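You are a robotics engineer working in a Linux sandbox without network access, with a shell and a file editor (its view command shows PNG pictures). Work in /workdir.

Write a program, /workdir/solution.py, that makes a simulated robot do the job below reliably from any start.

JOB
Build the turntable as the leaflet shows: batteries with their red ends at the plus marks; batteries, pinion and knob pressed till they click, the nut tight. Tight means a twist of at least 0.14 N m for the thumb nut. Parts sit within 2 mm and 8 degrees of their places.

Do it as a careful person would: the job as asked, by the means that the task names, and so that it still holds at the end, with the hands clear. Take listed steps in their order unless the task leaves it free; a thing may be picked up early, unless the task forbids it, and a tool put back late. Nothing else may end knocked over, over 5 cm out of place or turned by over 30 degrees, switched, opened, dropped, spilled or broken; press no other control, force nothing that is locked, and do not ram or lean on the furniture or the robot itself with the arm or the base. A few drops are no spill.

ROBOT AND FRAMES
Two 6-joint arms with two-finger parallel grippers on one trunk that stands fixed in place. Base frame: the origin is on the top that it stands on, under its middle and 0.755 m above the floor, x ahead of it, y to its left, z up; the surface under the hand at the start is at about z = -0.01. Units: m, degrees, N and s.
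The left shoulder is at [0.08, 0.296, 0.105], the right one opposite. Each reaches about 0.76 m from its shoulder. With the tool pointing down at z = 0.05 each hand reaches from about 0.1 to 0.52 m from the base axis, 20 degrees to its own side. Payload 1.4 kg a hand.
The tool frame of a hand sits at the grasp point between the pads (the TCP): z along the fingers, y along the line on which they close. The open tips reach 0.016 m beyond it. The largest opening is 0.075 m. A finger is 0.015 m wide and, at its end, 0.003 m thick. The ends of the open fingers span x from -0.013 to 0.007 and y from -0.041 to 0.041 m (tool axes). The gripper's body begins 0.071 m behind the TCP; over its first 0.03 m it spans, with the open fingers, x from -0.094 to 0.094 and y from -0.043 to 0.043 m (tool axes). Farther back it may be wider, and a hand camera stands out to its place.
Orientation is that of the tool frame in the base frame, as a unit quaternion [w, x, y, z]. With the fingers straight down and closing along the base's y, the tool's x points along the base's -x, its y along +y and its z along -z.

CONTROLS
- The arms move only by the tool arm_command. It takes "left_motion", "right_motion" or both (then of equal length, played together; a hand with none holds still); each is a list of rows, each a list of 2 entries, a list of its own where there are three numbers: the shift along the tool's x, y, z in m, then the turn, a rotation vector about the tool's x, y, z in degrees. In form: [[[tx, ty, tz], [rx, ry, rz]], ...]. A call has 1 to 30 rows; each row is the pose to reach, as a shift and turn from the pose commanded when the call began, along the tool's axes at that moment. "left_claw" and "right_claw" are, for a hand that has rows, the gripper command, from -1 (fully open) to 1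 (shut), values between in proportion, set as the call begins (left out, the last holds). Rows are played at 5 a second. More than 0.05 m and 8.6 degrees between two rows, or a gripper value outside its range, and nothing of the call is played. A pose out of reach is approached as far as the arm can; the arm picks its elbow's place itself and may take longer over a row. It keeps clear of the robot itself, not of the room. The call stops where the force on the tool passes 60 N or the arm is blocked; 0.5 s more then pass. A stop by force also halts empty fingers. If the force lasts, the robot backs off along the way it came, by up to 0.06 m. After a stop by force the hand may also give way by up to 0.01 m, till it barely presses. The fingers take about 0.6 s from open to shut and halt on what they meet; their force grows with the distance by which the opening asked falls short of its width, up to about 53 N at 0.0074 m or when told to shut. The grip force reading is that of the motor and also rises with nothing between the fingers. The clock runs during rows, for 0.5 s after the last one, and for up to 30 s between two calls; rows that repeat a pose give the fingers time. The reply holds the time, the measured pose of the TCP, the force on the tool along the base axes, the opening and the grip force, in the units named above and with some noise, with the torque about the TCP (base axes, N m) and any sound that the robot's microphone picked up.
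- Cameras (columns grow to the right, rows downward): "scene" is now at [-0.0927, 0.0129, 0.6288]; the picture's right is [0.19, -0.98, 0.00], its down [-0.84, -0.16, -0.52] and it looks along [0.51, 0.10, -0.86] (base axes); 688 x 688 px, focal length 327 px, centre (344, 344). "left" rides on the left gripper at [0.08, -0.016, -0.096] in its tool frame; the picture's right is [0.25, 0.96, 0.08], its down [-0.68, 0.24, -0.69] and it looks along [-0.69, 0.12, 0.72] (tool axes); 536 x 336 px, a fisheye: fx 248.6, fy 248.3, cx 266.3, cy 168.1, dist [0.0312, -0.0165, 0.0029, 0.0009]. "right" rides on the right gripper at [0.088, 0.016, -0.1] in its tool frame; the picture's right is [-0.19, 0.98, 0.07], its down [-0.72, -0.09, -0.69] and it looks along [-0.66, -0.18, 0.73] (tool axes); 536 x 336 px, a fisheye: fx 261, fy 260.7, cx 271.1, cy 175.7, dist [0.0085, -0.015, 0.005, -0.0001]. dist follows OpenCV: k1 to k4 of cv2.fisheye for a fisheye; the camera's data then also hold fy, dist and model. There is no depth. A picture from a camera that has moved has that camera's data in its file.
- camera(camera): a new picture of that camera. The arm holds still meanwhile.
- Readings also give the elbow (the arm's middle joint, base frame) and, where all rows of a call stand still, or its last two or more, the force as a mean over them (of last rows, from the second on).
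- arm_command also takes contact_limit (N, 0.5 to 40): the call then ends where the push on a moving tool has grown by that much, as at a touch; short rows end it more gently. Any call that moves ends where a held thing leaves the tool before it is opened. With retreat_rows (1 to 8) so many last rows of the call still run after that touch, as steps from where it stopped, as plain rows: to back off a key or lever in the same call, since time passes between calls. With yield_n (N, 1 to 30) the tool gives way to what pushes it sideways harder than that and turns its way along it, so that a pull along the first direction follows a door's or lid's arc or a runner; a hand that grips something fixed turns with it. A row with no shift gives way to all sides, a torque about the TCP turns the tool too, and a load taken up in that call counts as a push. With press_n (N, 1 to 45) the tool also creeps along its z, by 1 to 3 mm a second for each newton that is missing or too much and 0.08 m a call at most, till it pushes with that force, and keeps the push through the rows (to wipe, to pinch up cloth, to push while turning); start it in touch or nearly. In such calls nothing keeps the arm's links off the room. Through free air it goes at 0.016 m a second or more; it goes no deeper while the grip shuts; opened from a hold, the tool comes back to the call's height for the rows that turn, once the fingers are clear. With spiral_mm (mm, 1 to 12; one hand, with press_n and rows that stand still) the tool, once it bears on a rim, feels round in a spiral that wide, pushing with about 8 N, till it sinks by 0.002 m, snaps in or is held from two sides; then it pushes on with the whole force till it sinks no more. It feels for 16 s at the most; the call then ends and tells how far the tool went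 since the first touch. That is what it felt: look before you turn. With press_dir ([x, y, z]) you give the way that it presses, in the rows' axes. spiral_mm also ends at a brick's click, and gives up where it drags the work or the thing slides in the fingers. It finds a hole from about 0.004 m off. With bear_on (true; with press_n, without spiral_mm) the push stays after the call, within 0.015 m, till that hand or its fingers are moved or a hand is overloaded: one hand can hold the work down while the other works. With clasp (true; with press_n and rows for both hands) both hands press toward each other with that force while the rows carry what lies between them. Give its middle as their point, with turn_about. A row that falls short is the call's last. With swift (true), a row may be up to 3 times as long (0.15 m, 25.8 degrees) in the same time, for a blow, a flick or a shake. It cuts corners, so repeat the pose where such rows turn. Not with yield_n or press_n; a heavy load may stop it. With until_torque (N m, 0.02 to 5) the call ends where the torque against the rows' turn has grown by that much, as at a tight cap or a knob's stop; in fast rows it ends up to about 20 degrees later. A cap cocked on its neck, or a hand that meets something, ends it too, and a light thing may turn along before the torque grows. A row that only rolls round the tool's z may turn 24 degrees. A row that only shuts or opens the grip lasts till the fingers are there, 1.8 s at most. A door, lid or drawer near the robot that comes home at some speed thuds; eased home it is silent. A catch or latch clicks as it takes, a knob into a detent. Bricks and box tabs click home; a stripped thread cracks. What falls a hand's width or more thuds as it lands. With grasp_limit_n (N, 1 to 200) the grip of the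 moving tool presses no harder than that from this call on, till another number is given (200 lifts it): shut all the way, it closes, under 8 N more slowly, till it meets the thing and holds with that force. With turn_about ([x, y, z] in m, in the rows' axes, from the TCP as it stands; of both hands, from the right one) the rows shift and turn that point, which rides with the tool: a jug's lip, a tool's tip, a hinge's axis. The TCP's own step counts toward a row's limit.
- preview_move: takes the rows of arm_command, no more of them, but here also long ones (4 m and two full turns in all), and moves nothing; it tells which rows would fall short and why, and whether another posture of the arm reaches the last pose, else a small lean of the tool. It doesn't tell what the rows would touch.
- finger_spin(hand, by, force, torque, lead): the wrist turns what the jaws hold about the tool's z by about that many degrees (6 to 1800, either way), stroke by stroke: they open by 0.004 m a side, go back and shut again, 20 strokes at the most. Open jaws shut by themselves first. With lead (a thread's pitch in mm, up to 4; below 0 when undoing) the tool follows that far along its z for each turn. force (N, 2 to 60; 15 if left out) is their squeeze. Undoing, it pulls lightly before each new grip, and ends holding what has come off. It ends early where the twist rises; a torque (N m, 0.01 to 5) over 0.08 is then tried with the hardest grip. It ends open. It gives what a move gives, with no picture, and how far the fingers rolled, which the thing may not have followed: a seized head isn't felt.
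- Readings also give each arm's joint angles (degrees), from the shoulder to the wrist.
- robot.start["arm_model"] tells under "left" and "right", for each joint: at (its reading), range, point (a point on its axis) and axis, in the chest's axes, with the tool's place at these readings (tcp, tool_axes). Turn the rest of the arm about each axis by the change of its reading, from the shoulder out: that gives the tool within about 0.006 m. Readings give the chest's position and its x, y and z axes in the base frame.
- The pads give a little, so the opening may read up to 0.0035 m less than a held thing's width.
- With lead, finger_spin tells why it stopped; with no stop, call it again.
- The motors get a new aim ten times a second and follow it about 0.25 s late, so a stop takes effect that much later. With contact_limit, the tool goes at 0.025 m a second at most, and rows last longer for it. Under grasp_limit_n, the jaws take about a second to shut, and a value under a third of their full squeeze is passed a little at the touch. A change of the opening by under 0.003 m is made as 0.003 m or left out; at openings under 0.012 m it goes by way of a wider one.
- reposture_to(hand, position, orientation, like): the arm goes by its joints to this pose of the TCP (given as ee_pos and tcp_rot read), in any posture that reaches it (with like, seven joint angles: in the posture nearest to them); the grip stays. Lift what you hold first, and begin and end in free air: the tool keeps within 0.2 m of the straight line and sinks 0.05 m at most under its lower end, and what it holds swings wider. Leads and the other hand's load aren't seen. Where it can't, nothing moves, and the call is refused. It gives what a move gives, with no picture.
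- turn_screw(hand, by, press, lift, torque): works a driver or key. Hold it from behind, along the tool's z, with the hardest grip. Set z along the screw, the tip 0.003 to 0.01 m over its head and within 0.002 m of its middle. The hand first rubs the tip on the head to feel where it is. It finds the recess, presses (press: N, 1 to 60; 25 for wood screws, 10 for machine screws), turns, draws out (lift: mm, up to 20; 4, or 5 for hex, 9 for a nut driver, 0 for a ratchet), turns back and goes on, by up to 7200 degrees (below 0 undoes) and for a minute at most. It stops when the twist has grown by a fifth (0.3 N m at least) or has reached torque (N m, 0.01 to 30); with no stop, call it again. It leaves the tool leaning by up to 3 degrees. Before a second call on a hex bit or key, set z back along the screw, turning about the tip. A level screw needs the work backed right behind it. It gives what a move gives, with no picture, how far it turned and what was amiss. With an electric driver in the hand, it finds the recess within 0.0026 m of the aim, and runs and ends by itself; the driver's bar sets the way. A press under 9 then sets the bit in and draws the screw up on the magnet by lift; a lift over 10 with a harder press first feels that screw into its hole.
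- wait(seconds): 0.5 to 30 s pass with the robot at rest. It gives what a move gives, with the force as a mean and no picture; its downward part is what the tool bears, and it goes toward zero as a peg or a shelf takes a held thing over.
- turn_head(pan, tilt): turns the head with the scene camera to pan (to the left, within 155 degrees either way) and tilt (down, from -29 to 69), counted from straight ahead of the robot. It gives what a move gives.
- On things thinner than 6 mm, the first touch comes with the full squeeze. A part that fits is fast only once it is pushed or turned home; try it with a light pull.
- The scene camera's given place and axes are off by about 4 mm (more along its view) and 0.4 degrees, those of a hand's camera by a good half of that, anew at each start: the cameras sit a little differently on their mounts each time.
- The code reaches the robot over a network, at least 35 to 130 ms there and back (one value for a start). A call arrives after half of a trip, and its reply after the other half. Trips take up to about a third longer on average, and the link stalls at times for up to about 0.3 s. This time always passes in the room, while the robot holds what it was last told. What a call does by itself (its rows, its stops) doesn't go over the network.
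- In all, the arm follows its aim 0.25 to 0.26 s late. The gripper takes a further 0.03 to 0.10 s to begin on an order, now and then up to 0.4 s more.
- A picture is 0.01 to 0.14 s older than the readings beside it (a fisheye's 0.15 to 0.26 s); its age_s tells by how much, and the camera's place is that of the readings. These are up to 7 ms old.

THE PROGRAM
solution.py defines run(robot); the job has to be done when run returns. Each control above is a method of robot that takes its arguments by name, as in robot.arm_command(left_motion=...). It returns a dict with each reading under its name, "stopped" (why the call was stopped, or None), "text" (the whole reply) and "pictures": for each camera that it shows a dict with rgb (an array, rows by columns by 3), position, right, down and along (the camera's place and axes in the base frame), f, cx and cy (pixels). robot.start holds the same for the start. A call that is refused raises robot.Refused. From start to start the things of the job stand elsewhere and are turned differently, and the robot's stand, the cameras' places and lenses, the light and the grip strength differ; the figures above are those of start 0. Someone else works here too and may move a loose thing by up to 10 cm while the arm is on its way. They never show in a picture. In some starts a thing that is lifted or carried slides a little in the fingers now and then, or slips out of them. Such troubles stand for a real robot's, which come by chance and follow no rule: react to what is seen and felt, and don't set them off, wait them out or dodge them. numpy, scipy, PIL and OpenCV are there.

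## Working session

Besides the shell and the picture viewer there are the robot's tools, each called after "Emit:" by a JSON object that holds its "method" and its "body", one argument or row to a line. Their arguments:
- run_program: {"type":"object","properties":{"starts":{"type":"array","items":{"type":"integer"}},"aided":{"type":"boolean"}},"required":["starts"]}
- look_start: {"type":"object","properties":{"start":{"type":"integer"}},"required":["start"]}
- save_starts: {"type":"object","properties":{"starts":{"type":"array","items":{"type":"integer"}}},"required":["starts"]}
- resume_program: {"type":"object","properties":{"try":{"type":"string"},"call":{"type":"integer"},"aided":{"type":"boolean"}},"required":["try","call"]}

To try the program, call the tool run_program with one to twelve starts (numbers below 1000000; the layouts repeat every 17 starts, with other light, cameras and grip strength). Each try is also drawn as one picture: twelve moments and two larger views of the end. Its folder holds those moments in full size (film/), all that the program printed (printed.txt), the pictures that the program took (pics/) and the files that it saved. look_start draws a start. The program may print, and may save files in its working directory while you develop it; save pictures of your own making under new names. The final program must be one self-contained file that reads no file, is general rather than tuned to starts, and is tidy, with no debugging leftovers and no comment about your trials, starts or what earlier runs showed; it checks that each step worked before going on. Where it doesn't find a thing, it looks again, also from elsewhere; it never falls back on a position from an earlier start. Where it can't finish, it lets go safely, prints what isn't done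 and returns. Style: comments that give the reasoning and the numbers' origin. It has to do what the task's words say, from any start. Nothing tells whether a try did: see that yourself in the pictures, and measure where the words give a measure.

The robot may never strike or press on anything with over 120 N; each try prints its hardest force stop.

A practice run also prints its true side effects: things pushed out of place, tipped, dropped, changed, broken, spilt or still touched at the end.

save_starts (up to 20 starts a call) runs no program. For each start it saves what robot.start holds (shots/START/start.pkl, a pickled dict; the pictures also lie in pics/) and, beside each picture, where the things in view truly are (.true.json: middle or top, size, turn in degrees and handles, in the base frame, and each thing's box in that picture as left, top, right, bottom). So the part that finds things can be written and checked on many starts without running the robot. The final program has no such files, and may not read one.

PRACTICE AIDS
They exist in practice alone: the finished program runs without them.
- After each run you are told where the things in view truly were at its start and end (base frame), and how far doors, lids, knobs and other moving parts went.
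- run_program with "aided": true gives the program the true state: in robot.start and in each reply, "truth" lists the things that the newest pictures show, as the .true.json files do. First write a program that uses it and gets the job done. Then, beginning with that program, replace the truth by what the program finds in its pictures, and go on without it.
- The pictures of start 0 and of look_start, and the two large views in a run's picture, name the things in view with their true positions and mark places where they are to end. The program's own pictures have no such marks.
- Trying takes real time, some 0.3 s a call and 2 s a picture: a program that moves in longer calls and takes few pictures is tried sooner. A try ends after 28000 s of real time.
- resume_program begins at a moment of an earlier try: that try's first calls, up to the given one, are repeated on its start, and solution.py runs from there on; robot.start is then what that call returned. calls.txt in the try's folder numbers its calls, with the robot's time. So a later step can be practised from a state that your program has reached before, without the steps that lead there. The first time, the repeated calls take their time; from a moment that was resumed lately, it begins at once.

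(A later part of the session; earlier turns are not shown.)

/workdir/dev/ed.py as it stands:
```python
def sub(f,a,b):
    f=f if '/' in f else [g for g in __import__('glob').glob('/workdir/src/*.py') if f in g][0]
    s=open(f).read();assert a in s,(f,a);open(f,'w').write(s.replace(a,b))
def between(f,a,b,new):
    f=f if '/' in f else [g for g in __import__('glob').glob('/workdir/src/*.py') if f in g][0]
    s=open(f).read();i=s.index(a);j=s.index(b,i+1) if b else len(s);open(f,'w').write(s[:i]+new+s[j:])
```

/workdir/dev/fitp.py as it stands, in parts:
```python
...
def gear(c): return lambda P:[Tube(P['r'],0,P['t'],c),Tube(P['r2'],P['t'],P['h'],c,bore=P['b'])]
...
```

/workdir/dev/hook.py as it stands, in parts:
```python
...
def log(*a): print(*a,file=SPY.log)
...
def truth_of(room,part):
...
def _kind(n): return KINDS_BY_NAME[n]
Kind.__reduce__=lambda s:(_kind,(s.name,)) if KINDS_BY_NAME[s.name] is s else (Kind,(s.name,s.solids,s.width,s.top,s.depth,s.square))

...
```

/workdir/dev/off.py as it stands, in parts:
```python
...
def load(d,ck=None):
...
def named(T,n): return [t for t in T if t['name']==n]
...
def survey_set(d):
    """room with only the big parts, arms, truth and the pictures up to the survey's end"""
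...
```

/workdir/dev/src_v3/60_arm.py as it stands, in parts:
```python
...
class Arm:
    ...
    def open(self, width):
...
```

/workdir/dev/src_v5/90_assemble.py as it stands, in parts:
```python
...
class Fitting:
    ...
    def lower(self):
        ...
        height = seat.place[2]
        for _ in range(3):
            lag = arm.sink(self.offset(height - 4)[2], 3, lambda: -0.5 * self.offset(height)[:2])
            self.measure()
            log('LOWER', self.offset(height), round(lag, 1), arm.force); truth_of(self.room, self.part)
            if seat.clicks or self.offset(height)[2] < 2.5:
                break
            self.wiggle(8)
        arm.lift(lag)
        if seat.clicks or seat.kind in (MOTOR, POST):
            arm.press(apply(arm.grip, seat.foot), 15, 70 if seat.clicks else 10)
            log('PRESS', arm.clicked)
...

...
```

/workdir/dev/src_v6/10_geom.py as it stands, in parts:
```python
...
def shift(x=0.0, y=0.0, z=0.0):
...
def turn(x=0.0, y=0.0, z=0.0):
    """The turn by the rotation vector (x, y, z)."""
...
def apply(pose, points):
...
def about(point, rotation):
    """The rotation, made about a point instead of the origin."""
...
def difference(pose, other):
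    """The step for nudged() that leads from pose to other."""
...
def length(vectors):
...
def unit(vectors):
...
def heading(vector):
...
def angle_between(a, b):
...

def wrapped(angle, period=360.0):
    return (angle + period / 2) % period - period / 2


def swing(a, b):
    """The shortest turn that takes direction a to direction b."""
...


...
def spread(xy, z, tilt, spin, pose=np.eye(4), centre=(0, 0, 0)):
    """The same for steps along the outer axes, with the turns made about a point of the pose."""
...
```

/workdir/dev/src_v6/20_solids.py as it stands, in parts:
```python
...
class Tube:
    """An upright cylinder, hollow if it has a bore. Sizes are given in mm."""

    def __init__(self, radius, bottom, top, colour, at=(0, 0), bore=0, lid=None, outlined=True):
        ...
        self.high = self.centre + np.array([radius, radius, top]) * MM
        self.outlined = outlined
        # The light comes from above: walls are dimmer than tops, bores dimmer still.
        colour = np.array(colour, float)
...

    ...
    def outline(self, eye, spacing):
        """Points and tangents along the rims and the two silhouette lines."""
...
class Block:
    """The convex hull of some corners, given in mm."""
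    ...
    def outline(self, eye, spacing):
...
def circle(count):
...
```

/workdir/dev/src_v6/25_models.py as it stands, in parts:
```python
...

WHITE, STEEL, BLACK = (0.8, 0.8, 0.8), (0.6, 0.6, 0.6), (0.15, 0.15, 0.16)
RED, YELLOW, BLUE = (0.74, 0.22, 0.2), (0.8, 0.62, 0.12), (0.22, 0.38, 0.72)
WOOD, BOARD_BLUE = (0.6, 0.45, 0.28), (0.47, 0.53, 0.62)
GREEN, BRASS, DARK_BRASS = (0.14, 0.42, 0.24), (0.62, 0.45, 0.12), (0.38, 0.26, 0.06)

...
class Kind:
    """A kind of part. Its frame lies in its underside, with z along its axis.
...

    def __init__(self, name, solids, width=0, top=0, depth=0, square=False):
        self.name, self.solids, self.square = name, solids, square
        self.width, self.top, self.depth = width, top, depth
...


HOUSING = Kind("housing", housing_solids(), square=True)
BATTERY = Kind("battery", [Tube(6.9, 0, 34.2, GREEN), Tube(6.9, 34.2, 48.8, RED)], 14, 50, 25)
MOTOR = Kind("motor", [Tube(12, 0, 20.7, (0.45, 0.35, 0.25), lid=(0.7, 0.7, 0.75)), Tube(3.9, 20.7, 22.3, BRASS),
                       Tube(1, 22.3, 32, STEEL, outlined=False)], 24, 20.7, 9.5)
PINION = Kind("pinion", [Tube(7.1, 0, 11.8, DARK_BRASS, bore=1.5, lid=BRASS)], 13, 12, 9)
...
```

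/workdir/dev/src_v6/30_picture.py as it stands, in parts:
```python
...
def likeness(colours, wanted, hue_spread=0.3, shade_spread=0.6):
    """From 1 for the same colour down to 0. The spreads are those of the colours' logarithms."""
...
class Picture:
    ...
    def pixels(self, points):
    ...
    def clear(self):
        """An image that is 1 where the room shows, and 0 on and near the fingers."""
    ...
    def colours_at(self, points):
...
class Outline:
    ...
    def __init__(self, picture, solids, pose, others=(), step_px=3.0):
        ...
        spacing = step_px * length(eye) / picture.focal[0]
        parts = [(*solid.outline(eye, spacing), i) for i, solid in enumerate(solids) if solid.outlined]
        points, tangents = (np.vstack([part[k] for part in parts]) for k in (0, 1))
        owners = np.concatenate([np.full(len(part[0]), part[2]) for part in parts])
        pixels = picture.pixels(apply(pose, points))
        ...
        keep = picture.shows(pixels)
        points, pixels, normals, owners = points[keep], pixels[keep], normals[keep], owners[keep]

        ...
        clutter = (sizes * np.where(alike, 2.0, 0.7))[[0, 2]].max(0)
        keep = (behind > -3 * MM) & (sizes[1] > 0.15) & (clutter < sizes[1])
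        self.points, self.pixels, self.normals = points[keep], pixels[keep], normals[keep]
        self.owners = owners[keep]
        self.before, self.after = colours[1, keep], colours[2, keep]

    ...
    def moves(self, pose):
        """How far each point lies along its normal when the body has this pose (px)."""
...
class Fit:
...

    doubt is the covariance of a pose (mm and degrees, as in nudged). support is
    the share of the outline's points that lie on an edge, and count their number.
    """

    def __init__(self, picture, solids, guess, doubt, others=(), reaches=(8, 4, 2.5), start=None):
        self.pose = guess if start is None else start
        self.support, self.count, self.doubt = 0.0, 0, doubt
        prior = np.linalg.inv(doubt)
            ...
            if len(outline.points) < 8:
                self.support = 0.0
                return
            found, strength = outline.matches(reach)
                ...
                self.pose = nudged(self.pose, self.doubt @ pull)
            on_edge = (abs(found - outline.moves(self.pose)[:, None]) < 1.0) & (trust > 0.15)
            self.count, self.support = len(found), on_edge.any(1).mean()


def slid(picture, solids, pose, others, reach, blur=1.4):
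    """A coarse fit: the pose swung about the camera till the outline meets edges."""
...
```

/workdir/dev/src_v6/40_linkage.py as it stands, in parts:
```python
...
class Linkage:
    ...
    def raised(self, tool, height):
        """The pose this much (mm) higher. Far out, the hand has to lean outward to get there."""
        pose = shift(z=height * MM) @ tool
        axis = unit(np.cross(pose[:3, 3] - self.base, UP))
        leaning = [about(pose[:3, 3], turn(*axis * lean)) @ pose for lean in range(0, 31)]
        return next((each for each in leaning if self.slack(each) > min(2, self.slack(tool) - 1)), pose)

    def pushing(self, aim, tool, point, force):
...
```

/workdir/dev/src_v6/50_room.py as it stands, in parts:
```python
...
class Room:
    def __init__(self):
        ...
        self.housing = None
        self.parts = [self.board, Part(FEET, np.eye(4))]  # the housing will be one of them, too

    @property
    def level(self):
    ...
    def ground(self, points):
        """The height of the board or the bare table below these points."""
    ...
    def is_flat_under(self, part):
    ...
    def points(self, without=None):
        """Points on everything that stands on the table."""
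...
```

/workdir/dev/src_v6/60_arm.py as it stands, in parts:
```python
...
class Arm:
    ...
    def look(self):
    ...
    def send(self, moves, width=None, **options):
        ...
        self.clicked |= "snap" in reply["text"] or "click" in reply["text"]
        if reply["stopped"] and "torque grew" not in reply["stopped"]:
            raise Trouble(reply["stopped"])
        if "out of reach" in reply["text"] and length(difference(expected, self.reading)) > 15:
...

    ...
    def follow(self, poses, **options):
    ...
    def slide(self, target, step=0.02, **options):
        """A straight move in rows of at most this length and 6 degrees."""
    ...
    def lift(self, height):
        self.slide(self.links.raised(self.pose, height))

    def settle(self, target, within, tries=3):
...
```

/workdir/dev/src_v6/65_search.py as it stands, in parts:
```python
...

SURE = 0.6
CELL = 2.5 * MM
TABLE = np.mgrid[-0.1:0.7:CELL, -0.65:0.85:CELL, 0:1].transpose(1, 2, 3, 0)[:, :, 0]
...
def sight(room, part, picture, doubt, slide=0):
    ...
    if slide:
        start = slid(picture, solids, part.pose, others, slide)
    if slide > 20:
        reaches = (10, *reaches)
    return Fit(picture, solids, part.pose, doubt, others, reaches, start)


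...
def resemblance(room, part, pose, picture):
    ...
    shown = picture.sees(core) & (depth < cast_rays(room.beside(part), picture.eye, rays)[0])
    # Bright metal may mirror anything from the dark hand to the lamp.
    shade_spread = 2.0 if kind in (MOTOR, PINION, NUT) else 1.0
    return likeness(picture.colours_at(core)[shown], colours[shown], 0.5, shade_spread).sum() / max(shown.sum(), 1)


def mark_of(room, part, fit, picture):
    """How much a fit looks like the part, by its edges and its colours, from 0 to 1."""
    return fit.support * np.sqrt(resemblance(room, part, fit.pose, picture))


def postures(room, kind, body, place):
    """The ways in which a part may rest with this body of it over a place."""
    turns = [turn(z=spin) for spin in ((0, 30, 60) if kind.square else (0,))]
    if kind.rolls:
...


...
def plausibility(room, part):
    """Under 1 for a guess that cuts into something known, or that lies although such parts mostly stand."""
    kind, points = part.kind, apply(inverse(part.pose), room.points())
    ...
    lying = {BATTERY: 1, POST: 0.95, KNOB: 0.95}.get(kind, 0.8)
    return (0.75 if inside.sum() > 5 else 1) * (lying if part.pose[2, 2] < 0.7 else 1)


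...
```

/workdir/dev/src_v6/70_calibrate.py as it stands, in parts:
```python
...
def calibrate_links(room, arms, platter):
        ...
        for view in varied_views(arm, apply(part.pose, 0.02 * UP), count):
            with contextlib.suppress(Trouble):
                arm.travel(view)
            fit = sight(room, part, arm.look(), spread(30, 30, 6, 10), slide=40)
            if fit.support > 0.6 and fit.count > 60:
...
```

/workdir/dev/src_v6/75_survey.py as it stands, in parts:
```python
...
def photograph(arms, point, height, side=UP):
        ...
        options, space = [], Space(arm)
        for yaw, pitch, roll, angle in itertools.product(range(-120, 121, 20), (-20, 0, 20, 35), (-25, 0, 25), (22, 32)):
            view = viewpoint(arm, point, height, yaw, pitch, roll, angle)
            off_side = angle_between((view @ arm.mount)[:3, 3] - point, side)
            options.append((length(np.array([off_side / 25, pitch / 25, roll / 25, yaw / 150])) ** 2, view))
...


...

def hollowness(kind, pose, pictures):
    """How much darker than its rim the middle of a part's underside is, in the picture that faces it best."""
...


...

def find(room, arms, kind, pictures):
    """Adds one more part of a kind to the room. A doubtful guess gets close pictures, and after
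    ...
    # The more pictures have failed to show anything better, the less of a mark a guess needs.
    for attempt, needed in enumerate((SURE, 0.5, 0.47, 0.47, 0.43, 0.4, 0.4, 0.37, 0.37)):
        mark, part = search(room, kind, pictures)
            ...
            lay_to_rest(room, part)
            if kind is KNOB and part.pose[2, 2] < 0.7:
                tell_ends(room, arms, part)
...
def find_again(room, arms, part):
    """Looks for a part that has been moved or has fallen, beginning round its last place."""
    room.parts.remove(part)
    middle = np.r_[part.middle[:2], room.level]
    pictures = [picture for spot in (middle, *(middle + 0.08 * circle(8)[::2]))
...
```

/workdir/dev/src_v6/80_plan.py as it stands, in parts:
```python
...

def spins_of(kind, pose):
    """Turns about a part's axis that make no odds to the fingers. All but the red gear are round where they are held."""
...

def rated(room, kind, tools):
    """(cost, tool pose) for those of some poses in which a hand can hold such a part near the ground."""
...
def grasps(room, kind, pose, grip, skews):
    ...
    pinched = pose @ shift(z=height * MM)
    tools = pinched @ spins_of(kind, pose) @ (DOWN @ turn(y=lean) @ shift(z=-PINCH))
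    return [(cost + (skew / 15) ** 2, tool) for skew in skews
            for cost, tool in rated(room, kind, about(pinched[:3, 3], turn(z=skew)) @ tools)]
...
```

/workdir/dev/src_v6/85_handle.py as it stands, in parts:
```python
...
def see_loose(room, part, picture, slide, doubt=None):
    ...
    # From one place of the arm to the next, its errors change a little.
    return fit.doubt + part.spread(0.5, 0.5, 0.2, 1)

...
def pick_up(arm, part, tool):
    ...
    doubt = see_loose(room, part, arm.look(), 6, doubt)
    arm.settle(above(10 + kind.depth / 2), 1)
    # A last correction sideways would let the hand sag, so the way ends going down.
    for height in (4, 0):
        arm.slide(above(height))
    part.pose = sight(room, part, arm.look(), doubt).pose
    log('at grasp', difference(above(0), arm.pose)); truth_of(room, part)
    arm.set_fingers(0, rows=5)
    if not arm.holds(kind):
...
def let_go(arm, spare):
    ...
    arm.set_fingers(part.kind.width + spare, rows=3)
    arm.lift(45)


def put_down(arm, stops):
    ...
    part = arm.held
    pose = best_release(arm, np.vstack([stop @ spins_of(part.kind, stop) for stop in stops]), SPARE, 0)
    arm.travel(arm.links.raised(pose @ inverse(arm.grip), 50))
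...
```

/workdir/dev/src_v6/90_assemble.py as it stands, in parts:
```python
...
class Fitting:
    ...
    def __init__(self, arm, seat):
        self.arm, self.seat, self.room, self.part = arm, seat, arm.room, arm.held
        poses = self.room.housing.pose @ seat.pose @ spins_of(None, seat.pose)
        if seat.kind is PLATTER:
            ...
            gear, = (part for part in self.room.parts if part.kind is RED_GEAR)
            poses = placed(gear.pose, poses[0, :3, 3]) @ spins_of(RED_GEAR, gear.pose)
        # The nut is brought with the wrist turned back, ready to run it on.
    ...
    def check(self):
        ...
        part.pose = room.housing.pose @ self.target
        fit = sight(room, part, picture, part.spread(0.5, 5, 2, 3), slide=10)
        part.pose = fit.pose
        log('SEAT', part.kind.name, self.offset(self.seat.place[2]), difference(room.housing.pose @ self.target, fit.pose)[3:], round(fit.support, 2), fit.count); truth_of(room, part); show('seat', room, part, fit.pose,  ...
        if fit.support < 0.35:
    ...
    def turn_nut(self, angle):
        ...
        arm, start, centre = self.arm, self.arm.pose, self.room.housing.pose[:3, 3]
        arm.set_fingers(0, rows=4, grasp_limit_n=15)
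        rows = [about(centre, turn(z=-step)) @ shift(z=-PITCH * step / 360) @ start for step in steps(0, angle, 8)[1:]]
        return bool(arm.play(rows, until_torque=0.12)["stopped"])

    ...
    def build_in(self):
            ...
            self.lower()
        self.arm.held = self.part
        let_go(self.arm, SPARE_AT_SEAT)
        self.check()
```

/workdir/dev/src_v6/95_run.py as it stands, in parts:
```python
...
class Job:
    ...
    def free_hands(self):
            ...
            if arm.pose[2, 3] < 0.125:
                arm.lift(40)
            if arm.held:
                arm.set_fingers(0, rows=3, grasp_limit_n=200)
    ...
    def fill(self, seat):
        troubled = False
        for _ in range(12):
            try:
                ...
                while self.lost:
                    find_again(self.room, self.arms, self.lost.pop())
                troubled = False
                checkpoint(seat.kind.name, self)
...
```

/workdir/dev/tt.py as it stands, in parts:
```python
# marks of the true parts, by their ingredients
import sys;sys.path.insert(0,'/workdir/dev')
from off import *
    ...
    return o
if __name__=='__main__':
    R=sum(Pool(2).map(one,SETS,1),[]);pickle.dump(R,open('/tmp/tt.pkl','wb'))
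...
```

View /tmp/a.png

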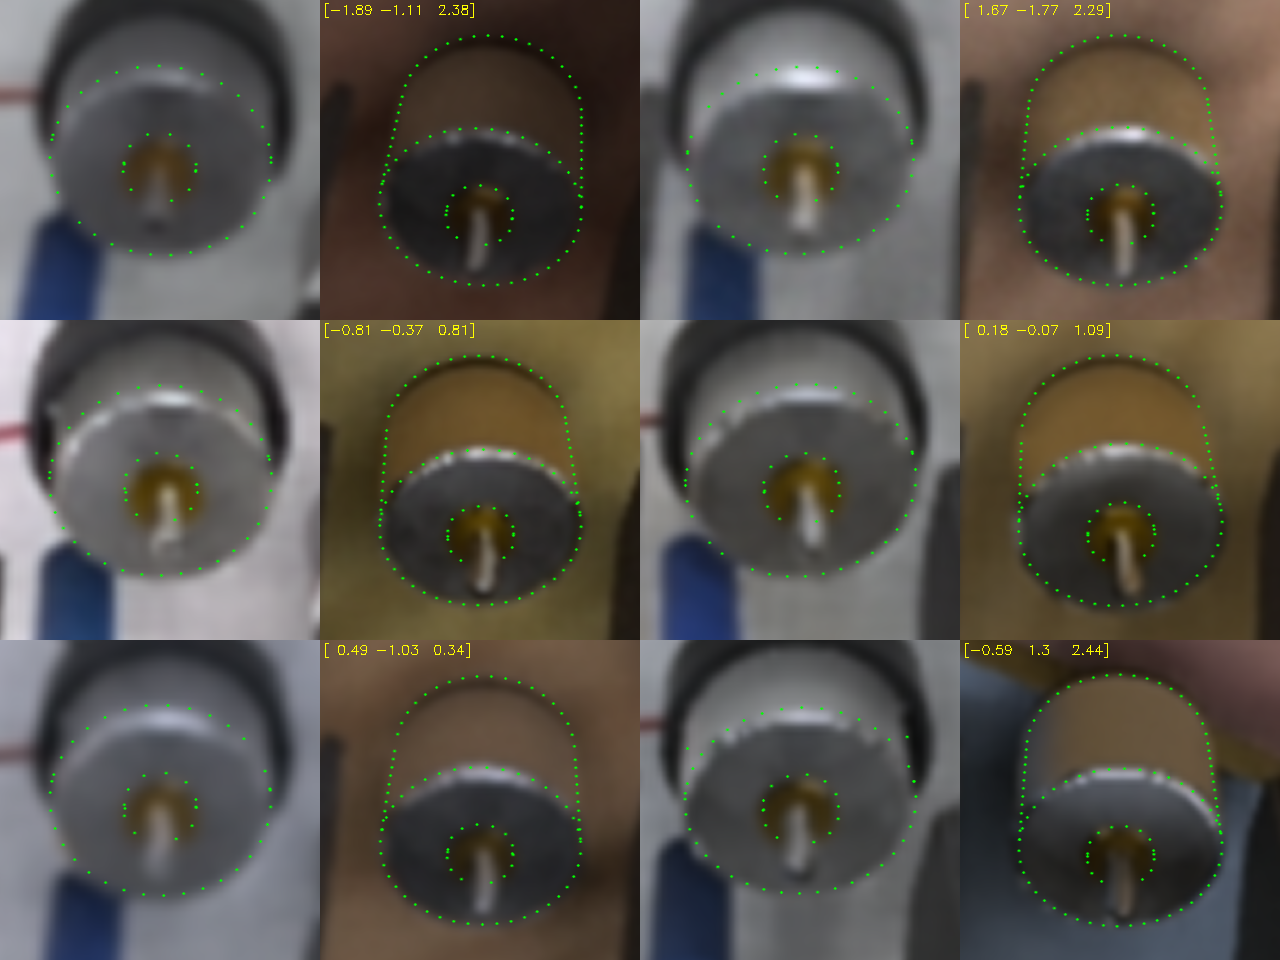

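```bash
cd /workdir && python - <<'E'
import sys;sys.path.insert(0,'dev')
from ed import *
sub('20_','''    """An upright cylinder, hollow if it has a bore. Sizes are given in mm."""
''','''    """An upright cylinder, hollow if it has a bore. Sizes are given in mm. A lid is of bright metal."""
''')
sub('20_','''        self.outlined = outlined
        # The light''','''        self.outlined, self.mirrors = outlined, lid is not None
        # The light''')
sub('20_','''        self.outlined = outlined
        hull''','''        self.outlined, self.mirrors = outlined, False
        hull''')
sub('30_','''        parts = [(*solid.outline(eye, spacing), i) for i, solid in enumerate(solids) if solid.outlined]
''','''        parts = [(*solid.outline(eye, spacing), solid.mirrors) for solid in solids if solid.outlined]
''')
sub('30_','owners = np.concatenate','mirrors = np.concatenate')
sub('30_','points, pixels, normals, owners = points[keep], pixels[keep], normals[keep], owners[keep]','points, pixels, normals, mirrors = points[keep], pixels[keep], normals[keep], mirrors[keep]')
sub('30_','''        keep = (behind > -3 * MM) &''','''        # A ray that grazes a steep wall meets it some millimetres before the edge.
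        keep = (behind > -8 * MM) &''')
sub('30_','''        self.owners = owners[keep]
''','''        colours[:, mirrors] = np.nan  # bright metal may mirror anything from the dark hand to the lamp
''')
sub('65_','''        start = slid(picture, solids, part.pose, others, slide)
''','''        start = slid(picture, solids, part.pose, others, slide)
        # If the outline fits best over there, the part may well be there.
        doubt = doubt + np.outer(*[difference(part.pose, start)] * 2)
''')
sub('65_','''    # Bright metal may mirror anything from the dark hand to the lamp.
    shade_spread = 2.0 if kind in (MOTOR, PINION, NUT) else 1.0
    return likeness(picture.colours_at(core)[shown], colours[shown], 0.5, shade_spread).sum() / max(shown.sum(), 1)
''','''    alike = likeness(picture.colours_at(core)[shown], colours[shown], 0.5, 2.0 if kind.solids[0].mirrors else 1.0)
    return alike.sum() / max(shown.sum(), len(core) / 2)
''')
sub('25_','(0.8, 0.62, 0.12)','(0.8, 0.62, 0.2)');sub('25_','(0.14, 0.42, 0.24)','(0.24, 0.5, 0.33)');sub('25_','(0.6, 0.6, 0.6)','(0.5, 0.5, 0.5)')
sub('30_','''            self.count, self.support = len(found), on_edge.any(1).mean()
''','''            self.count, self.support = len(found), on_edge.any(1).mean()
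            self.dev = on_edge.any(1), outline.normals, (trust * on_edge).max(1), (strength * on_edge).max(1)
''')
E
cat >> dev/hook.py <<'E'
Tube.mirrors=Block.mirrors=False
E
cat > dev/tb.py <<'E'
# features of true parts and of the best false guesses
import sys;sys.path.insert(0,'/workdir/dev')
from off import *
from tt import SETS
from multiprocessing import Pool
def one(r):
    st,room,T,P=survey_set(r);out=[];cur=[];C=[];om,orate=mark_of,rate
    def mk(room,part,fit,v):
        m=om(room,part,fit,v);cur.append(dict(sup=fit.support,n=fit.count,res=resemblance(room,part,fit.pose,v),dev=getattr(fit,'dev',None),pose=fit.pose,v=P.index(v)));return m
    def rt(room,part,views):
        cur.clear();p0=part.pose;m=orate(room,part,views);C.append((m,part,list(cur),p0));return m
    lib.mark_of=mk;lib.rate=rt;lib.SURE=2
    for kind in dict.fromkeys(KIT):
        tr=named(T,kind.name);todo=list(tr)
        for rep in range(2):
            C.clear();search(room,kind,P)
            def rec(c,true): out.append(dict(set=r,kind=kind.name,true=true,m=c[0],pl=plausibility(room,c[1]),views=c[2],pose=c[1].pose,p0=c[3],sunk=room.ground(c[1].middle)-apply(c[1].pose,kind.skin)[:,2].min(),flat=room.is_flat_under(c[1])))
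            C.sort(key=lambda c:-c[0]);F=[]
            for c in C:
                if all(length(c[1].middle-t['centre'])>.022 for t in tr) and all(length(c[1].middle-f[1].middle)>.01 for f in F) and len(F)<4: F.append(c);rec(c,False)
            new=[]
            for t in list(todo):
                c=[c for c in C if length(c[1].middle-t['centre'])<.016][:6]
                if c: c=max(c,key=lambda c:c[0]*plausibility(room,c[1]));rec(c,True);out[-1]['tilt']=t.get('tilt',0);new.append(c[1]);todo.remove(t)
            for p in new: lay_to_rest(room,p);room.parts.append(p)
            if len(tr)==1: break
        if todo: print('NOT SEEDED',r,kind.name,[t['centre'] for t in todo])
    return out
def report(R,f=lambda c:c['m']*c['pl']):
    for k in dict.fromkeys(KIT):
        a=sorted(f(c) for c in R if c['kind']==k.name and c['true']);b=sorted(f(c) for c in R if c['kind']==k.name and not c['true'])[::-1]
        print(f'{k.name:12}true',np.array(a[:4]),round(np.median(a),2),'false',np.array(b[:5]))
if __name__=='__main__':
    R=sum(Pool(2).map(one,SETS,1),[]);pickle.dump(R,open('/tmp/tb.pkl','wb'));report(R)
E
time python dev/tb.py
```

```text
Still running in the background as job /tmp/bash_jobs.1000/8e90718c5b4c (pid 9436).
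```

```bash
cd /workdir && grep -h "left the" runs/039_*/log.txt | cut -c1-260 | head -3; grep -h -A1 "^slid?" runs/039_*/log.txt | awk '/^slid/{s=$2;l=$0} /^load/{if($(NF-1)==s && s>0.5) print l, $2, $3}' | sed 's/  */ /g' | awk '{split($0,a,"[][]");split(a[2],b," ");if(b[1]^2+b[3]^2+b[5]^2>6)print}' | head; grep -h "heard" runs/039_*/log.txt | sed 's/.*heard/heard/' | cut -c1-60 | sort | uniq -c; cat /tmp/bash_jobs.1000/8e90718c5b4c/stdout
```

```text
  #685 t687.5 l 4 [  1.6   0.1 -45. ]  -> [353.1 175.6  67.3] F [0.0, 0.5, -1.6] w 28.7 0.0 stopped in row 3 (left hand): the held thing left the tool; the commanded pose is now the measured one stopped in row 3 (left hand): the held thing left the tool; the c
TROUBLE stopped in row 3 (left hand): the held thing left the tool; the commanded pose is now the measured one
  #720 t732.4 l 4 [  1.7   0.2 -45. ]  -> [351.5 177.9  59.5] F [-1.2, 1.1, -1.0] w 28.3 0.0 stopped in row 2 (left hand): the held thing left the tool; the commanded pose is now the measured one stopped in row 2 (left hand): the held thing left the tool; the 
slid? 0.71 62 [-1.98 0.22 -0.14 0.06 2.67 -0.01] battery [26.1
slid? 0.74 80 [-3.7 0.34 -1.73 0.05 2.54 0. ] battery [25.79
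slid? 0.74 84 [ 1.78 0.12 3.71 -0.05 3.82 -0.01] battery [-3.27
slid? 0.83 119 [-0.42 0.22 2.85 -0.24 9.73 -0.02] battery [-0.37
slid? 0.84 81 [-3.14 -0.31 -1.59 -0.07 -0.82 -0.01] battery [27.91
slid? 0.8 81 [-2.89 -0.28 -1.39 -0.07 0.13 -0.01] battery [26.9
slid? 0.57 113 [ 0.65 0.08 5.65 -0.11 -0.24 -0. ] battery [-0.75
slid? 0.52 31 [ 1.55 0.05 -0.01 0.06 -1.95 0. ] ball post
slid? 0.57 155 [ 0.44 0.06 -0.71 -0.05 -3. -0.01] red gear
slid? 0.72 96 [-3.25 -0.3 -2.21 0.04 1.27 0. ] battery [24.37
     32 heard: snap
```

```bash
ps aux | grep tb.py | head -4; free -m; cat /tmp/bash_jobs.1000/8e90718c5b4c/std*; wc -l /tmp/off.log; grep -c "search pinion" /tmp/off.log
```

```text
agent    10004  0.0  0.0   4320  2644 ?        S    02:25   0:00 grep tb.py
               total        used        free      shared  buff/cache   available
Mem:            3984        1266        2485          13         474        2718
Swap:              0           0           0
4256 /tmp/off.log
272
```

```bash
cd /workdir; cat /tmp/bash_jobs.1000/8e90718c5b4c/std*; cat > /tmp/g.py <<'E'
import sys;sys.path.insert(0,'/workdir/dev')
from tb import *
R=pickle.load(open('/tmp/tb.pkl','rb'))
D=circle(8)[:4,:2]
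def worst(v):
    if v['dev'] is None or not v['sup']: return 0
    w=(v['dev'][1]@D.T)**4;return (v['dev'][0]@w/(w.sum(0)+.5)).min()
def mk(f,agg=np.mean): return lambda c:c['pl']*agg([f(v) if v['sup'] else 0 for v in c['views']] or [0])
for name,f in dict(worst=mk(lambda v:worst(v)*v['res']**.5),both=mk(lambda v:(worst(v)+v['sup'])/2*v['res']**.5),trust=mk(lambda v:v['dev'][2].mean()*v['res']**.5)).items():
    print(name);report(R,f)
E
python /tmp/g.py
```

```text
real	31m32.362s
user	59m17.569s
sys	0m5.132s
red gear    true [0.64 0.64 0.65 0.68] 0.76 false [0.23 0.2  0.19 0.18 0.18]
blue gear   true [0.56 0.73 0.78 0.82] 0.86 false [0.21 0.19 0.19 0.18 0.17]
yellow gear true [0.51 0.53 0.53 0.61] 0.73 false [0.28 0.27 0.27 0.25 0.25]
battery     true [0.56 0.7  0.73 0.74] 0.85 false [0.45 0.42 0.42 0.41 0.39]
ball post   true [0.67 0.68 0.69 0.71] 0.87 false [0.56 0.56 0.56 0.55 0.55]
speed knob  true [0.77 0.8  0.93 0.93] 0.96 false [0.67 0.55 0.52 0.51 0.5 ]
thumb nut   true [0.59 0.74 0.77 0.77] 0.83 false [0.45 0.36 0.34 0.28 0.28]
motor       true [0.62 0.67 0.67 0.67] 0.74 false [0.58 0.55 0.43 0.42 0.41]
pinion      true [0.51 0.54 0.65 0.67] 0.78 false [0.5  0.5  0.45 0.41 0.34]
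worst
red gear    true [0.6  0.61 0.63 0.65] 0.72 false [0.17 0.16 0.16 0.15 0.15]
blue gear   true [0.5  0.68 0.7  0.75] 0.8 false [0.17 0.17 0.16 0.14 0.14]
yellow gear true [0.46 0.48 0.48 0.53] 0.68 false [0.23 0.23 0.22 0.21 0.2 ]
battery     true [0.49 0.58 0.58 0.63] 0.78 false [0.43 0.32 0.32 0.31 0.3 ]
ball post   true [0.45 0.45 0.48 0.49] 0.71 false [0.36 0.36 0.31 0.31 0.31]
speed knob  true [0.7  0.74 0.87 0.89] 0.92 false [0.42 0.38 0.36 0.35 0.34]
thumb nut   true [0.58 0.71 0.71 0.71] 0.78 false [0.31 0.29 0.26 0.25 0.24]
motor       true [0.53 0.56 0.58 0.59] 0.67 false [0.55 0.5  0.34 0.34 0.34]
pinion      true [0.48 0.5  0.55 0.58] 0.7 false [0.43 0.36 0.3  0.27 0.26]
both
red gear    true [0.62 0.63 0.64 0.67] 0.74 false [0.19 0.18 0.18 0.18 0.16]
blue gear   true [0.53 0.7  0.74 0.8 ] 0.83 false [0.19 0.18 0.17 0.16 0.15]
yellow gear true [0.48 0.5  0.51 0.58] 0.71 false [0.24 0.24 0.24 0.23 0.23]
battery     true [0.54 0.63 0.67 0.7 ] 0.82 false [0.46 0.35 0.34 0.34 0.34]
ball post   true [0.57 0.58 0.59 0.59] 0.79 false [0.46 0.46 0.38 0.38 0.38]
speed knob  true [0.74 0.77 0.91 0.91] 0.95 false [0.53 0.47 0.43 0.42 0.4 ]
thumb nut   true [0.59 0.73 0.73 0.74] 0.8 false [0.38 0.31 0.31 0.26 0.25]
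motor       true [0.58 0.62 0.63 0.65] 0.71 false [0.59 0.54 0.39 0.37 0.36]
pinion      true [0.49 0.52 0.6  0.62] 0.75 false [0.47 0.41 0.37 0.3  0.3 ]
trust
red gear    true [0.62 0.62 0.64 0.66] 0.74 false [0.19 0.16 0.13 0.12 0.12]
blue gear   true [0.49 0.72 0.76 0.81] 0.85 false [0.15 0.15 0.14 0.14 0.14]
yellow gear true [0.5  0.52 0.52 0.61] 0.72 false [0.25 0.23 0.22 0.22 0.22]
battery     true [0.54 0.62 0.65 0.68] 0.83 false [0.44 0.41 0.41 0.39 0.39]
ball post   true [0.66 0.66 0.67 0.68] 0.87 false [0.57 0.56 0.56 0.47 0.46]
speed knob  true [0.75 0.79 0.94 0.94] 0.97 false [0.66 0.52 0.5  0.48 0.46]
thumb nut   true [0.59 0.72 0.72 0.76] 0.8 false [0.34 0.27 0.27 0.27 0.26]
motor       true [0.57 0.58 0.59 0.59] 0.69 false [0.48 0.47 0.38 0.37 0.36]
pinion      true [0.5  0.53 0.6  0.63] 0.76 false [0.51 0.41 0.41 0.32 0.3 ]
```

```bash
cd /workdir; cat > /tmp/g.py <<'E'
import sys;sys.path.insert(0,'/workdir/dev')
from tb import *
R=pickle.load(open('/tmp/tb.pkl','rb'))
D=circle(8)[:4,:2]
def worst(v,p=2,i=2):
    w=(v['dev'][1]@D.T)**p;return (v['dev'][i]@w/(w.sum(0)+1e-6)).min()
def mk(f,agg=np.mean): return lambda c:c['pl']*agg([f(v) if v['sup'] else 0 for v in c['views']] or [0])
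f=mk(lambda v:worst(v)*v['res']**.5)
for name,f in dict(w4=mk(lambda v:worst(v,4)*v['res']**.4),w2=mk(lambda v:worst(v)*v['res']**.4)).items():
    print(name);report(R,f)
for c in R:
    ti=angle_between(c['pose'][:3,2],UP)
    if c['kind']=='battery': ti=abs(90-ti)
    if not c['true'] and f(c)>.43 or c['true'] and abs(ti-c['tilt'])>7: print(c['set'],c['kind'],c['true'],round(f(c),2),c['pose'][:3,3]*1e3,round(ti),c.get('tilt'),c['flat'],round(c['sunk']*1e3),len(c['views']))
E
python /tmp/g.py
```

```text
w4
red gear    true [0.63 0.63 0.66 0.67] 0.72 false [0.15 0.14 0.12 0.12 0.12]
blue gear   true [0.48 0.7  0.71 0.76] 0.82 false [0.16 0.15 0.14 0.13 0.13]
yellow gear true [0.49 0.5  0.52 0.56] 0.7 false [0.23 0.23 0.23 0.21 0.19]
battery     true [0.45 0.56 0.59 0.63] 0.79 false [0.41 0.37 0.31 0.3  0.29]
ball post   true [0.46 0.47 0.47 0.48] 0.73 false [0.4  0.4  0.38 0.38 0.31]
speed knob  true [0.71 0.75 0.92 0.94] 0.97 false [0.5  0.44 0.43 0.4  0.37]
thumb nut   true [0.65 0.69 0.72 0.74] 0.77 false [0.34 0.32 0.3  0.28 0.28]
motor       true [0.49 0.49 0.52 0.53] 0.64 false [0.42 0.39 0.35 0.34 0.33]
pinion      true [0.52 0.54 0.55 0.6 ] 0.71 false [0.51 0.38 0.34 0.31 0.25]
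w2
red gear    true [0.64 0.64 0.66 0.68] 0.73 false [0.16 0.15 0.13 0.13 0.12]
blue gear   true [0.49 0.72 0.73 0.79] 0.84 false [0.17 0.14 0.14 0.14 0.14]
yellow gear true [0.51 0.51 0.53 0.58] 0.72 false [0.23 0.23 0.23 0.21 0.2 ]
battery     true [0.47 0.57 0.61 0.64] 0.8 false [0.42 0.37 0.32 0.31 0.3 ]
ball post   true [0.49 0.5  0.5  0.54] 0.77 false [0.46 0.46 0.35 0.35 0.34]
speed knob  true [0.71 0.76 0.94 0.95] 0.97 false [0.51 0.47 0.46 0.46 0.41]
thumb nut   true [0.65 0.7  0.74 0.74] 0.78 false [0.36 0.32 0.31 0.29 0.28]
motor       true [0.51 0.52 0.54 0.56] 0.66 false [0.46 0.4  0.35 0.35 0.34]
pinion      true [0.53 0.56 0.59 0.6 ] 0.73 false [0.53 0.39 0.36 0.32 0.26]
030_start12 pinion False 0.53 [393.62 -28.94  14.82] 81 None True -8 3
030_start23 motor False 0.46 [148.27 710.2   10.84] 85 None False -7 2
030_start26 speed knob False 0.47 [  1.01 -97.61   1.39] 92 None True 3 3
030_start47 speed knob False 0.46 [280.45 446.67   1.12] 3 None True 0 3
039_start0 ball post False 0.46 [ 510.73 -361.84    9.37] 107 None True 9 3
039_start0 ball post False 0.46 [ 510.73 -361.84    9.37] 107 None True 9 3
039_start24 speed knob False 0.51 [146.35 490.76   0.06] 1 None True 0 3
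039_start43 speed knob False 0.46 [167.11 504.65  -0.14] 1 None True 1 3
```

```bash
cd /workdir && python - <<'E'
import sys;sys.path.insert(0,'dev')
from ed import *
between('10_','def wrapped(','def swing','')
sub('30_','''            on_edge = (abs(found - outline.moves(self.pose)[:, None]) < 1.0) & (trust > 0.15)
            self.count, self.support = len(found), on_edge.any(1).mean()
            self.dev = on_edge.any(1), outline.normals, (trust * on_edge).max(1), (strength * on_edge).max(1)
''','''        on_edge = (trust * (abs(found - outline.moves(self.pose)[:, None]) < 1.0)).max(1)
        facing = (outline.normals @ circle(8)[:4, :2].T) ** 2 + 1e-6
        self.count, self.support = len(found), (on_edge > 0.15).mean()
        self.weakest = (on_edge @ facing / facing.sum(0)).min()
''')
sub('30_','''        self.support, self.count, self.doubt = 0.0, 0, doubt''','''        self.support, self.weakest, self.count, self.doubt = 0.0, 0.0, 0, doubt''')
sub('30_','''                self.support = 0.0
''','')
sub('30_','''    the share of the outline's points that lie on an edge, and count their number.
''','''    the share of the outline's points that lie on an edge, and count their number.
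    weakest is that share for the worst direction: a long shadow has sides, but no ends.
''')
sub('65_','''    return fit.support * np.sqrt(resemblance(room, part, fit.pose, picture))''','''    return (fit.support + fit.weakest) / 2 * resemblance(room, part, fit.pose, picture) ** 0.4''')
sub('65_','SURE = 0.6\n','SURE = 0.62  # parts get marks from about 0.5 up, shadows and other things up to 0.6\n')
sub('65_','((0, 30, 60) if kind.square else (0,))','((0, 30, 60) if kind is RED_GEAR else (0,))')
sub('65_','''    """Under 1 for a guess that cuts into something known, or that lies although such parts mostly stand."""''','''    """Under 1 for a guess that cuts into something known, that lies although such parts
    mostly stand, or that is where a hand has gone in vain."""''')
sub('65_','''    return (0.75 if inside.sum() > 5 else 1) * (lying if part.pose[2, 2] < 0.7 else 1)''','''    misses = sum(length(place - part.middle) < 0.02 for place in room.missed)
    return (0.75 if inside.sum() > 5 else 1) * (lying if part.pose[2, 2] < 0.7 else 1) * 0.9 ** min(misses, 3)''')
sub('50_','''  # the housing will be one of them, too
''','''  # the housing will be one of them, too
        self.missed = []  # places where a part was thought to be, and wasn't
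''')
sub('25_',', depth=0, square=False):\n        self.name, self.solids, self.square = name, solids, square',', depth=0):\n        self.name, self.solids = name, solids')
sub('25_',', square=True)',')');sub('95_',', square=True)',')')
sub('25_','24, 20.7, 9.5)','24, 20.7, 8)')
sub('40_','''        """The pose this much (mm) higher. Far out, the hand has to lean outward to get there."""
        pose = shift(z=height * MM) @ tool
        axis = unit(np.cross(pose[:3, 3] - self.base, UP))
''','''        """The pose this much (mm) higher. Far out, the hand has to lean outward to get there.
        Close to its column it has to move outward, as soon as the fingers are clear of a part."""
        outward = (tool[:3, 3] - self.base) * [1, 1, 0]
        escape = np.clip(0.115 - length(outward), 0, 0.7 * max(0, height - 15) * MM)
        pose, axis = shift(*escape * unit(outward) + height * MM * UP) @ tool, unit(np.cross(outward, UP))
''')
sub('60_','''        if reply["stopped"] and "torque grew" not in reply["stopped"]:
''','''        harmless = "torque grew" if self.held else "left the tool"
        if reply["stopped"] and harmless not in reply["stopped"]:
''')
sub('60_','''        self.slide(self.links.raised(self.pose, height))
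''','''        self.follow([self.links.raised(self.pose, rise) for rise in (*np.arange(15, height, 15), height, height)])
''')
sub('75_','''        for yaw, pitch, roll, angle in itertools.product(range(-120, 121, 20), (-20, 0, 20, 35), (-25, 0, 25), (22, 32)):
''','''        for yaw, pitch, roll, angle in itertools.product(
                range(-120, 121, 20), (-20, 0, 20, 35), (-25, 0, 25), (22, 32)):
''')
between('75_','def hollowness','def find(','''def hollowness(kind, pose, picture):
    """How much darker than its rim the middle of a part's underside is."""
    middle, rim = (np.median(picture.colours_at(apply(pose, radius * circle(12))))
                   for radius in (1.5 * MM, 0.75 * kind.radius))
    return np.log((rim + 0.05) / (middle + 0.05))


def tell_ends(room, arms, part):
    """A lying knob or post has about the same outline either way round. But the knob has a dark hole
    in its underside and the post a bright ball on its top, so each end is looked at."""
    axis, marks = part.pose[:3, 2], []
    for side, spin in ((axis, 180), (-axis, 0)):
        flip = about(UP * part.kind.top * MM / 2, turn(x=spin))
        for picture in close_ups(arms, part.middle, [UP + 1.2 * side]):
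            pose = sight(room, part, picture, part.spread(4, 2, 4, 6), slide=10).pose
            marks.append((hollowness(part.kind, pose @ flip, picture), part.pose @ flip))
    log('ends', [mark for mark, _ in marks])
    _, part.pose = max(marks, key=lambda entry: entry[0], default=(0, part.pose))


''')
sub('75_','if kind is KNOB and part','if kind in (KNOB, POST) and part')
sub('75_','(SURE, 0.5, 0.47, 0.47, 0.43, 0.4, 0.4, 0.37, 0.37)','(SURE, 0.54, 0.5, 0.47, 0.44, 0.42, 0.4, 0.37, 0.34)')
sub('75_','''    room.parts.remove(part)
''','''    room.parts = [other for other in room.parts if other is not part]
    room.missed.append(part.middle)
''')
between('80_','def spins_of','def rated','''def spins_of(pose, square=False):
    """Turns about a part's axis that leave it as it was."""
    return SPINS[::len(SPINS) // 4] if square else turn(z=heading(pose[2, :3])) @ SPINS


''')
sub('80_','''    tools = pinched @ spins_of(kind, pose) @ (DOWN @ turn(y=lean) @ shift(z=-PINCH))
''','''    # The fingers slant out toward their back, and have to fit between the clips of a battery's bay.
    hold = DOWN @ turn(y=lean) @ shift(2 * MM * (kind is BATTERY), 0, -PINCH)
    tools = pinched @ spins_of(pose, kind is RED_GEAR) @ hold
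''')
sub('85_','spins_of(part.kind, stop)','spins_of(stop, part.kind is RED_GEAR)')
sub('90_','spins_of(None, seat.pose)','spins_of(seat.pose)');sub('90_','spins_of(RED_GEAR, gear.pose)','spins_of(gear.pose, square=True)')
sub('85_','part.spread(0.5, 0.5, 0.2, 1)','part.spread(1.2, 1.2, 0.2, 1)')
sub('85_','''    arm.settle(above(10 + kind.depth / 2), 1)
    # A last correction sideways would let the hand sag, so the way ends going down.
    for height in (4, 0):
        arm.slide(above(height))
    part.pose = sight(room, part, arm.look(), doubt).pose
    log('at grasp', difference(above(0), arm.pose)); truth_of(room, part)
''','''    for _ in range(3):
        arm.settle(above(10 + kind.depth / 2), 1)
        # A last correction sideways would let the hand sag, so the way ends going down.
        for height in (4, 0):
            arm.slide(above(height))
        part.pose = sight(room, part, arm.look(), doubt).pose
        log('at grasp', difference(above(0), arm.pose)); truth_of(room, part)
        if length(difference(above(0), arm.pose)[:3] * [1, 0.7, 1]) < 2.3:
            break
''')
sub('85_','''    arm.lift(45)
''','''    clear = arm.links.raised(arm.pose, 45)
    arm.lift(45)
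    # The robot halts where a finger that still touched the part comes off it.
    arm.settle(clear, 10)
''')
sub('90_','''        fit = sight(room, part, picture, part.spread(0.5, 5, 2, 3), slide=10)
        part.pose = fit.pose
''','''        seated = sight(room, part, picture, part.spread(0.7, 1, 2, 3))
        free = sight(room, part, picture, part.spread(0.7, 5, 2, 3), slide=10)
        fit = free if free.support > seated.support + 0.05 and free.pose[2, 3] > seated.pose[2, 3] else seated
        part.pose = fit.pose
''')
sub('90_','''        arm.set_fingers(0, rows=4, grasp_limit_n=15)
''','''        arm.set_fingers(0, rows=4, grasp_limit_n=15)
        arm.held = self.part
''')
sub('90_','''        self.arm.held = self.part
        let_go''','''        let_go''')
sub('95_','''                arm.lift(40)
''','''                with contextlib.suppress(Trouble):
                    arm.lift(40)
''')
sub('95_','''                    find_again(self.room, self.arms, self.lost.pop())
''','''                    find_again(self.room, self.arms, self.lost[-1])
                    self.lost.pop()
''')
sub('95_','range(12)','range(16)')
sub('dev/hook.py',',s.depth,s.square))',',s.depth))')
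E
cat >> dev/hook.py <<'E'
_ki=Kind.__init__;Kind.__init__=lambda s,*a:_ki(s,*a[:5]);Room.missed=[]
E
python dev/build.py /tmp/s.py; dev/lg 039_start13 330 420 170 | grep -v preview | grep -n "" | awk 'NR<5 || /PRESS|LOWER|TROUBLE|TRUTH|housing|release/' | head -40; grep -n "PRESS False" runs/039_start13/log.txt runs/039_start24/log.txt runs/039_start31/log.txt runs/039_start43/log.txt | head; grep -c "doesn't click" runs/039_*/log.txt
```

```text
undefined set() unused set()
unused in outline {'eye'}
2165 lines
runs/039_start13/log.txt:901:PRESS False
runs/039_start13/log.txt:1069:PRESS False
runs/039_start13/log.txt:1134:PRESS False
runs/039_start24/log.txt:997:PRESS False
runs/039_start31/log.txt:880:PRESS False
runs/039_start31/log.txt:1250:PRESS False
runs/039_start31/log.txt:1320:PRESS False
runs/039_start31/log.txt:1398:PRESS False
runs/039_start43/log.txt:702:PRESS False
runs/039_start43/log.txt:1043:PRESS False
runs/039_start0/log.txt:0
runs/039_start12/log.txt:0
runs/039_start13/log.txt:1
runs/039_start15/log.txt:0
runs/039_start24/log.txt:0
runs/039_start3/log.txt:0
runs/039_start31/log.txt:0
runs/039_start43/log.txt:2
```

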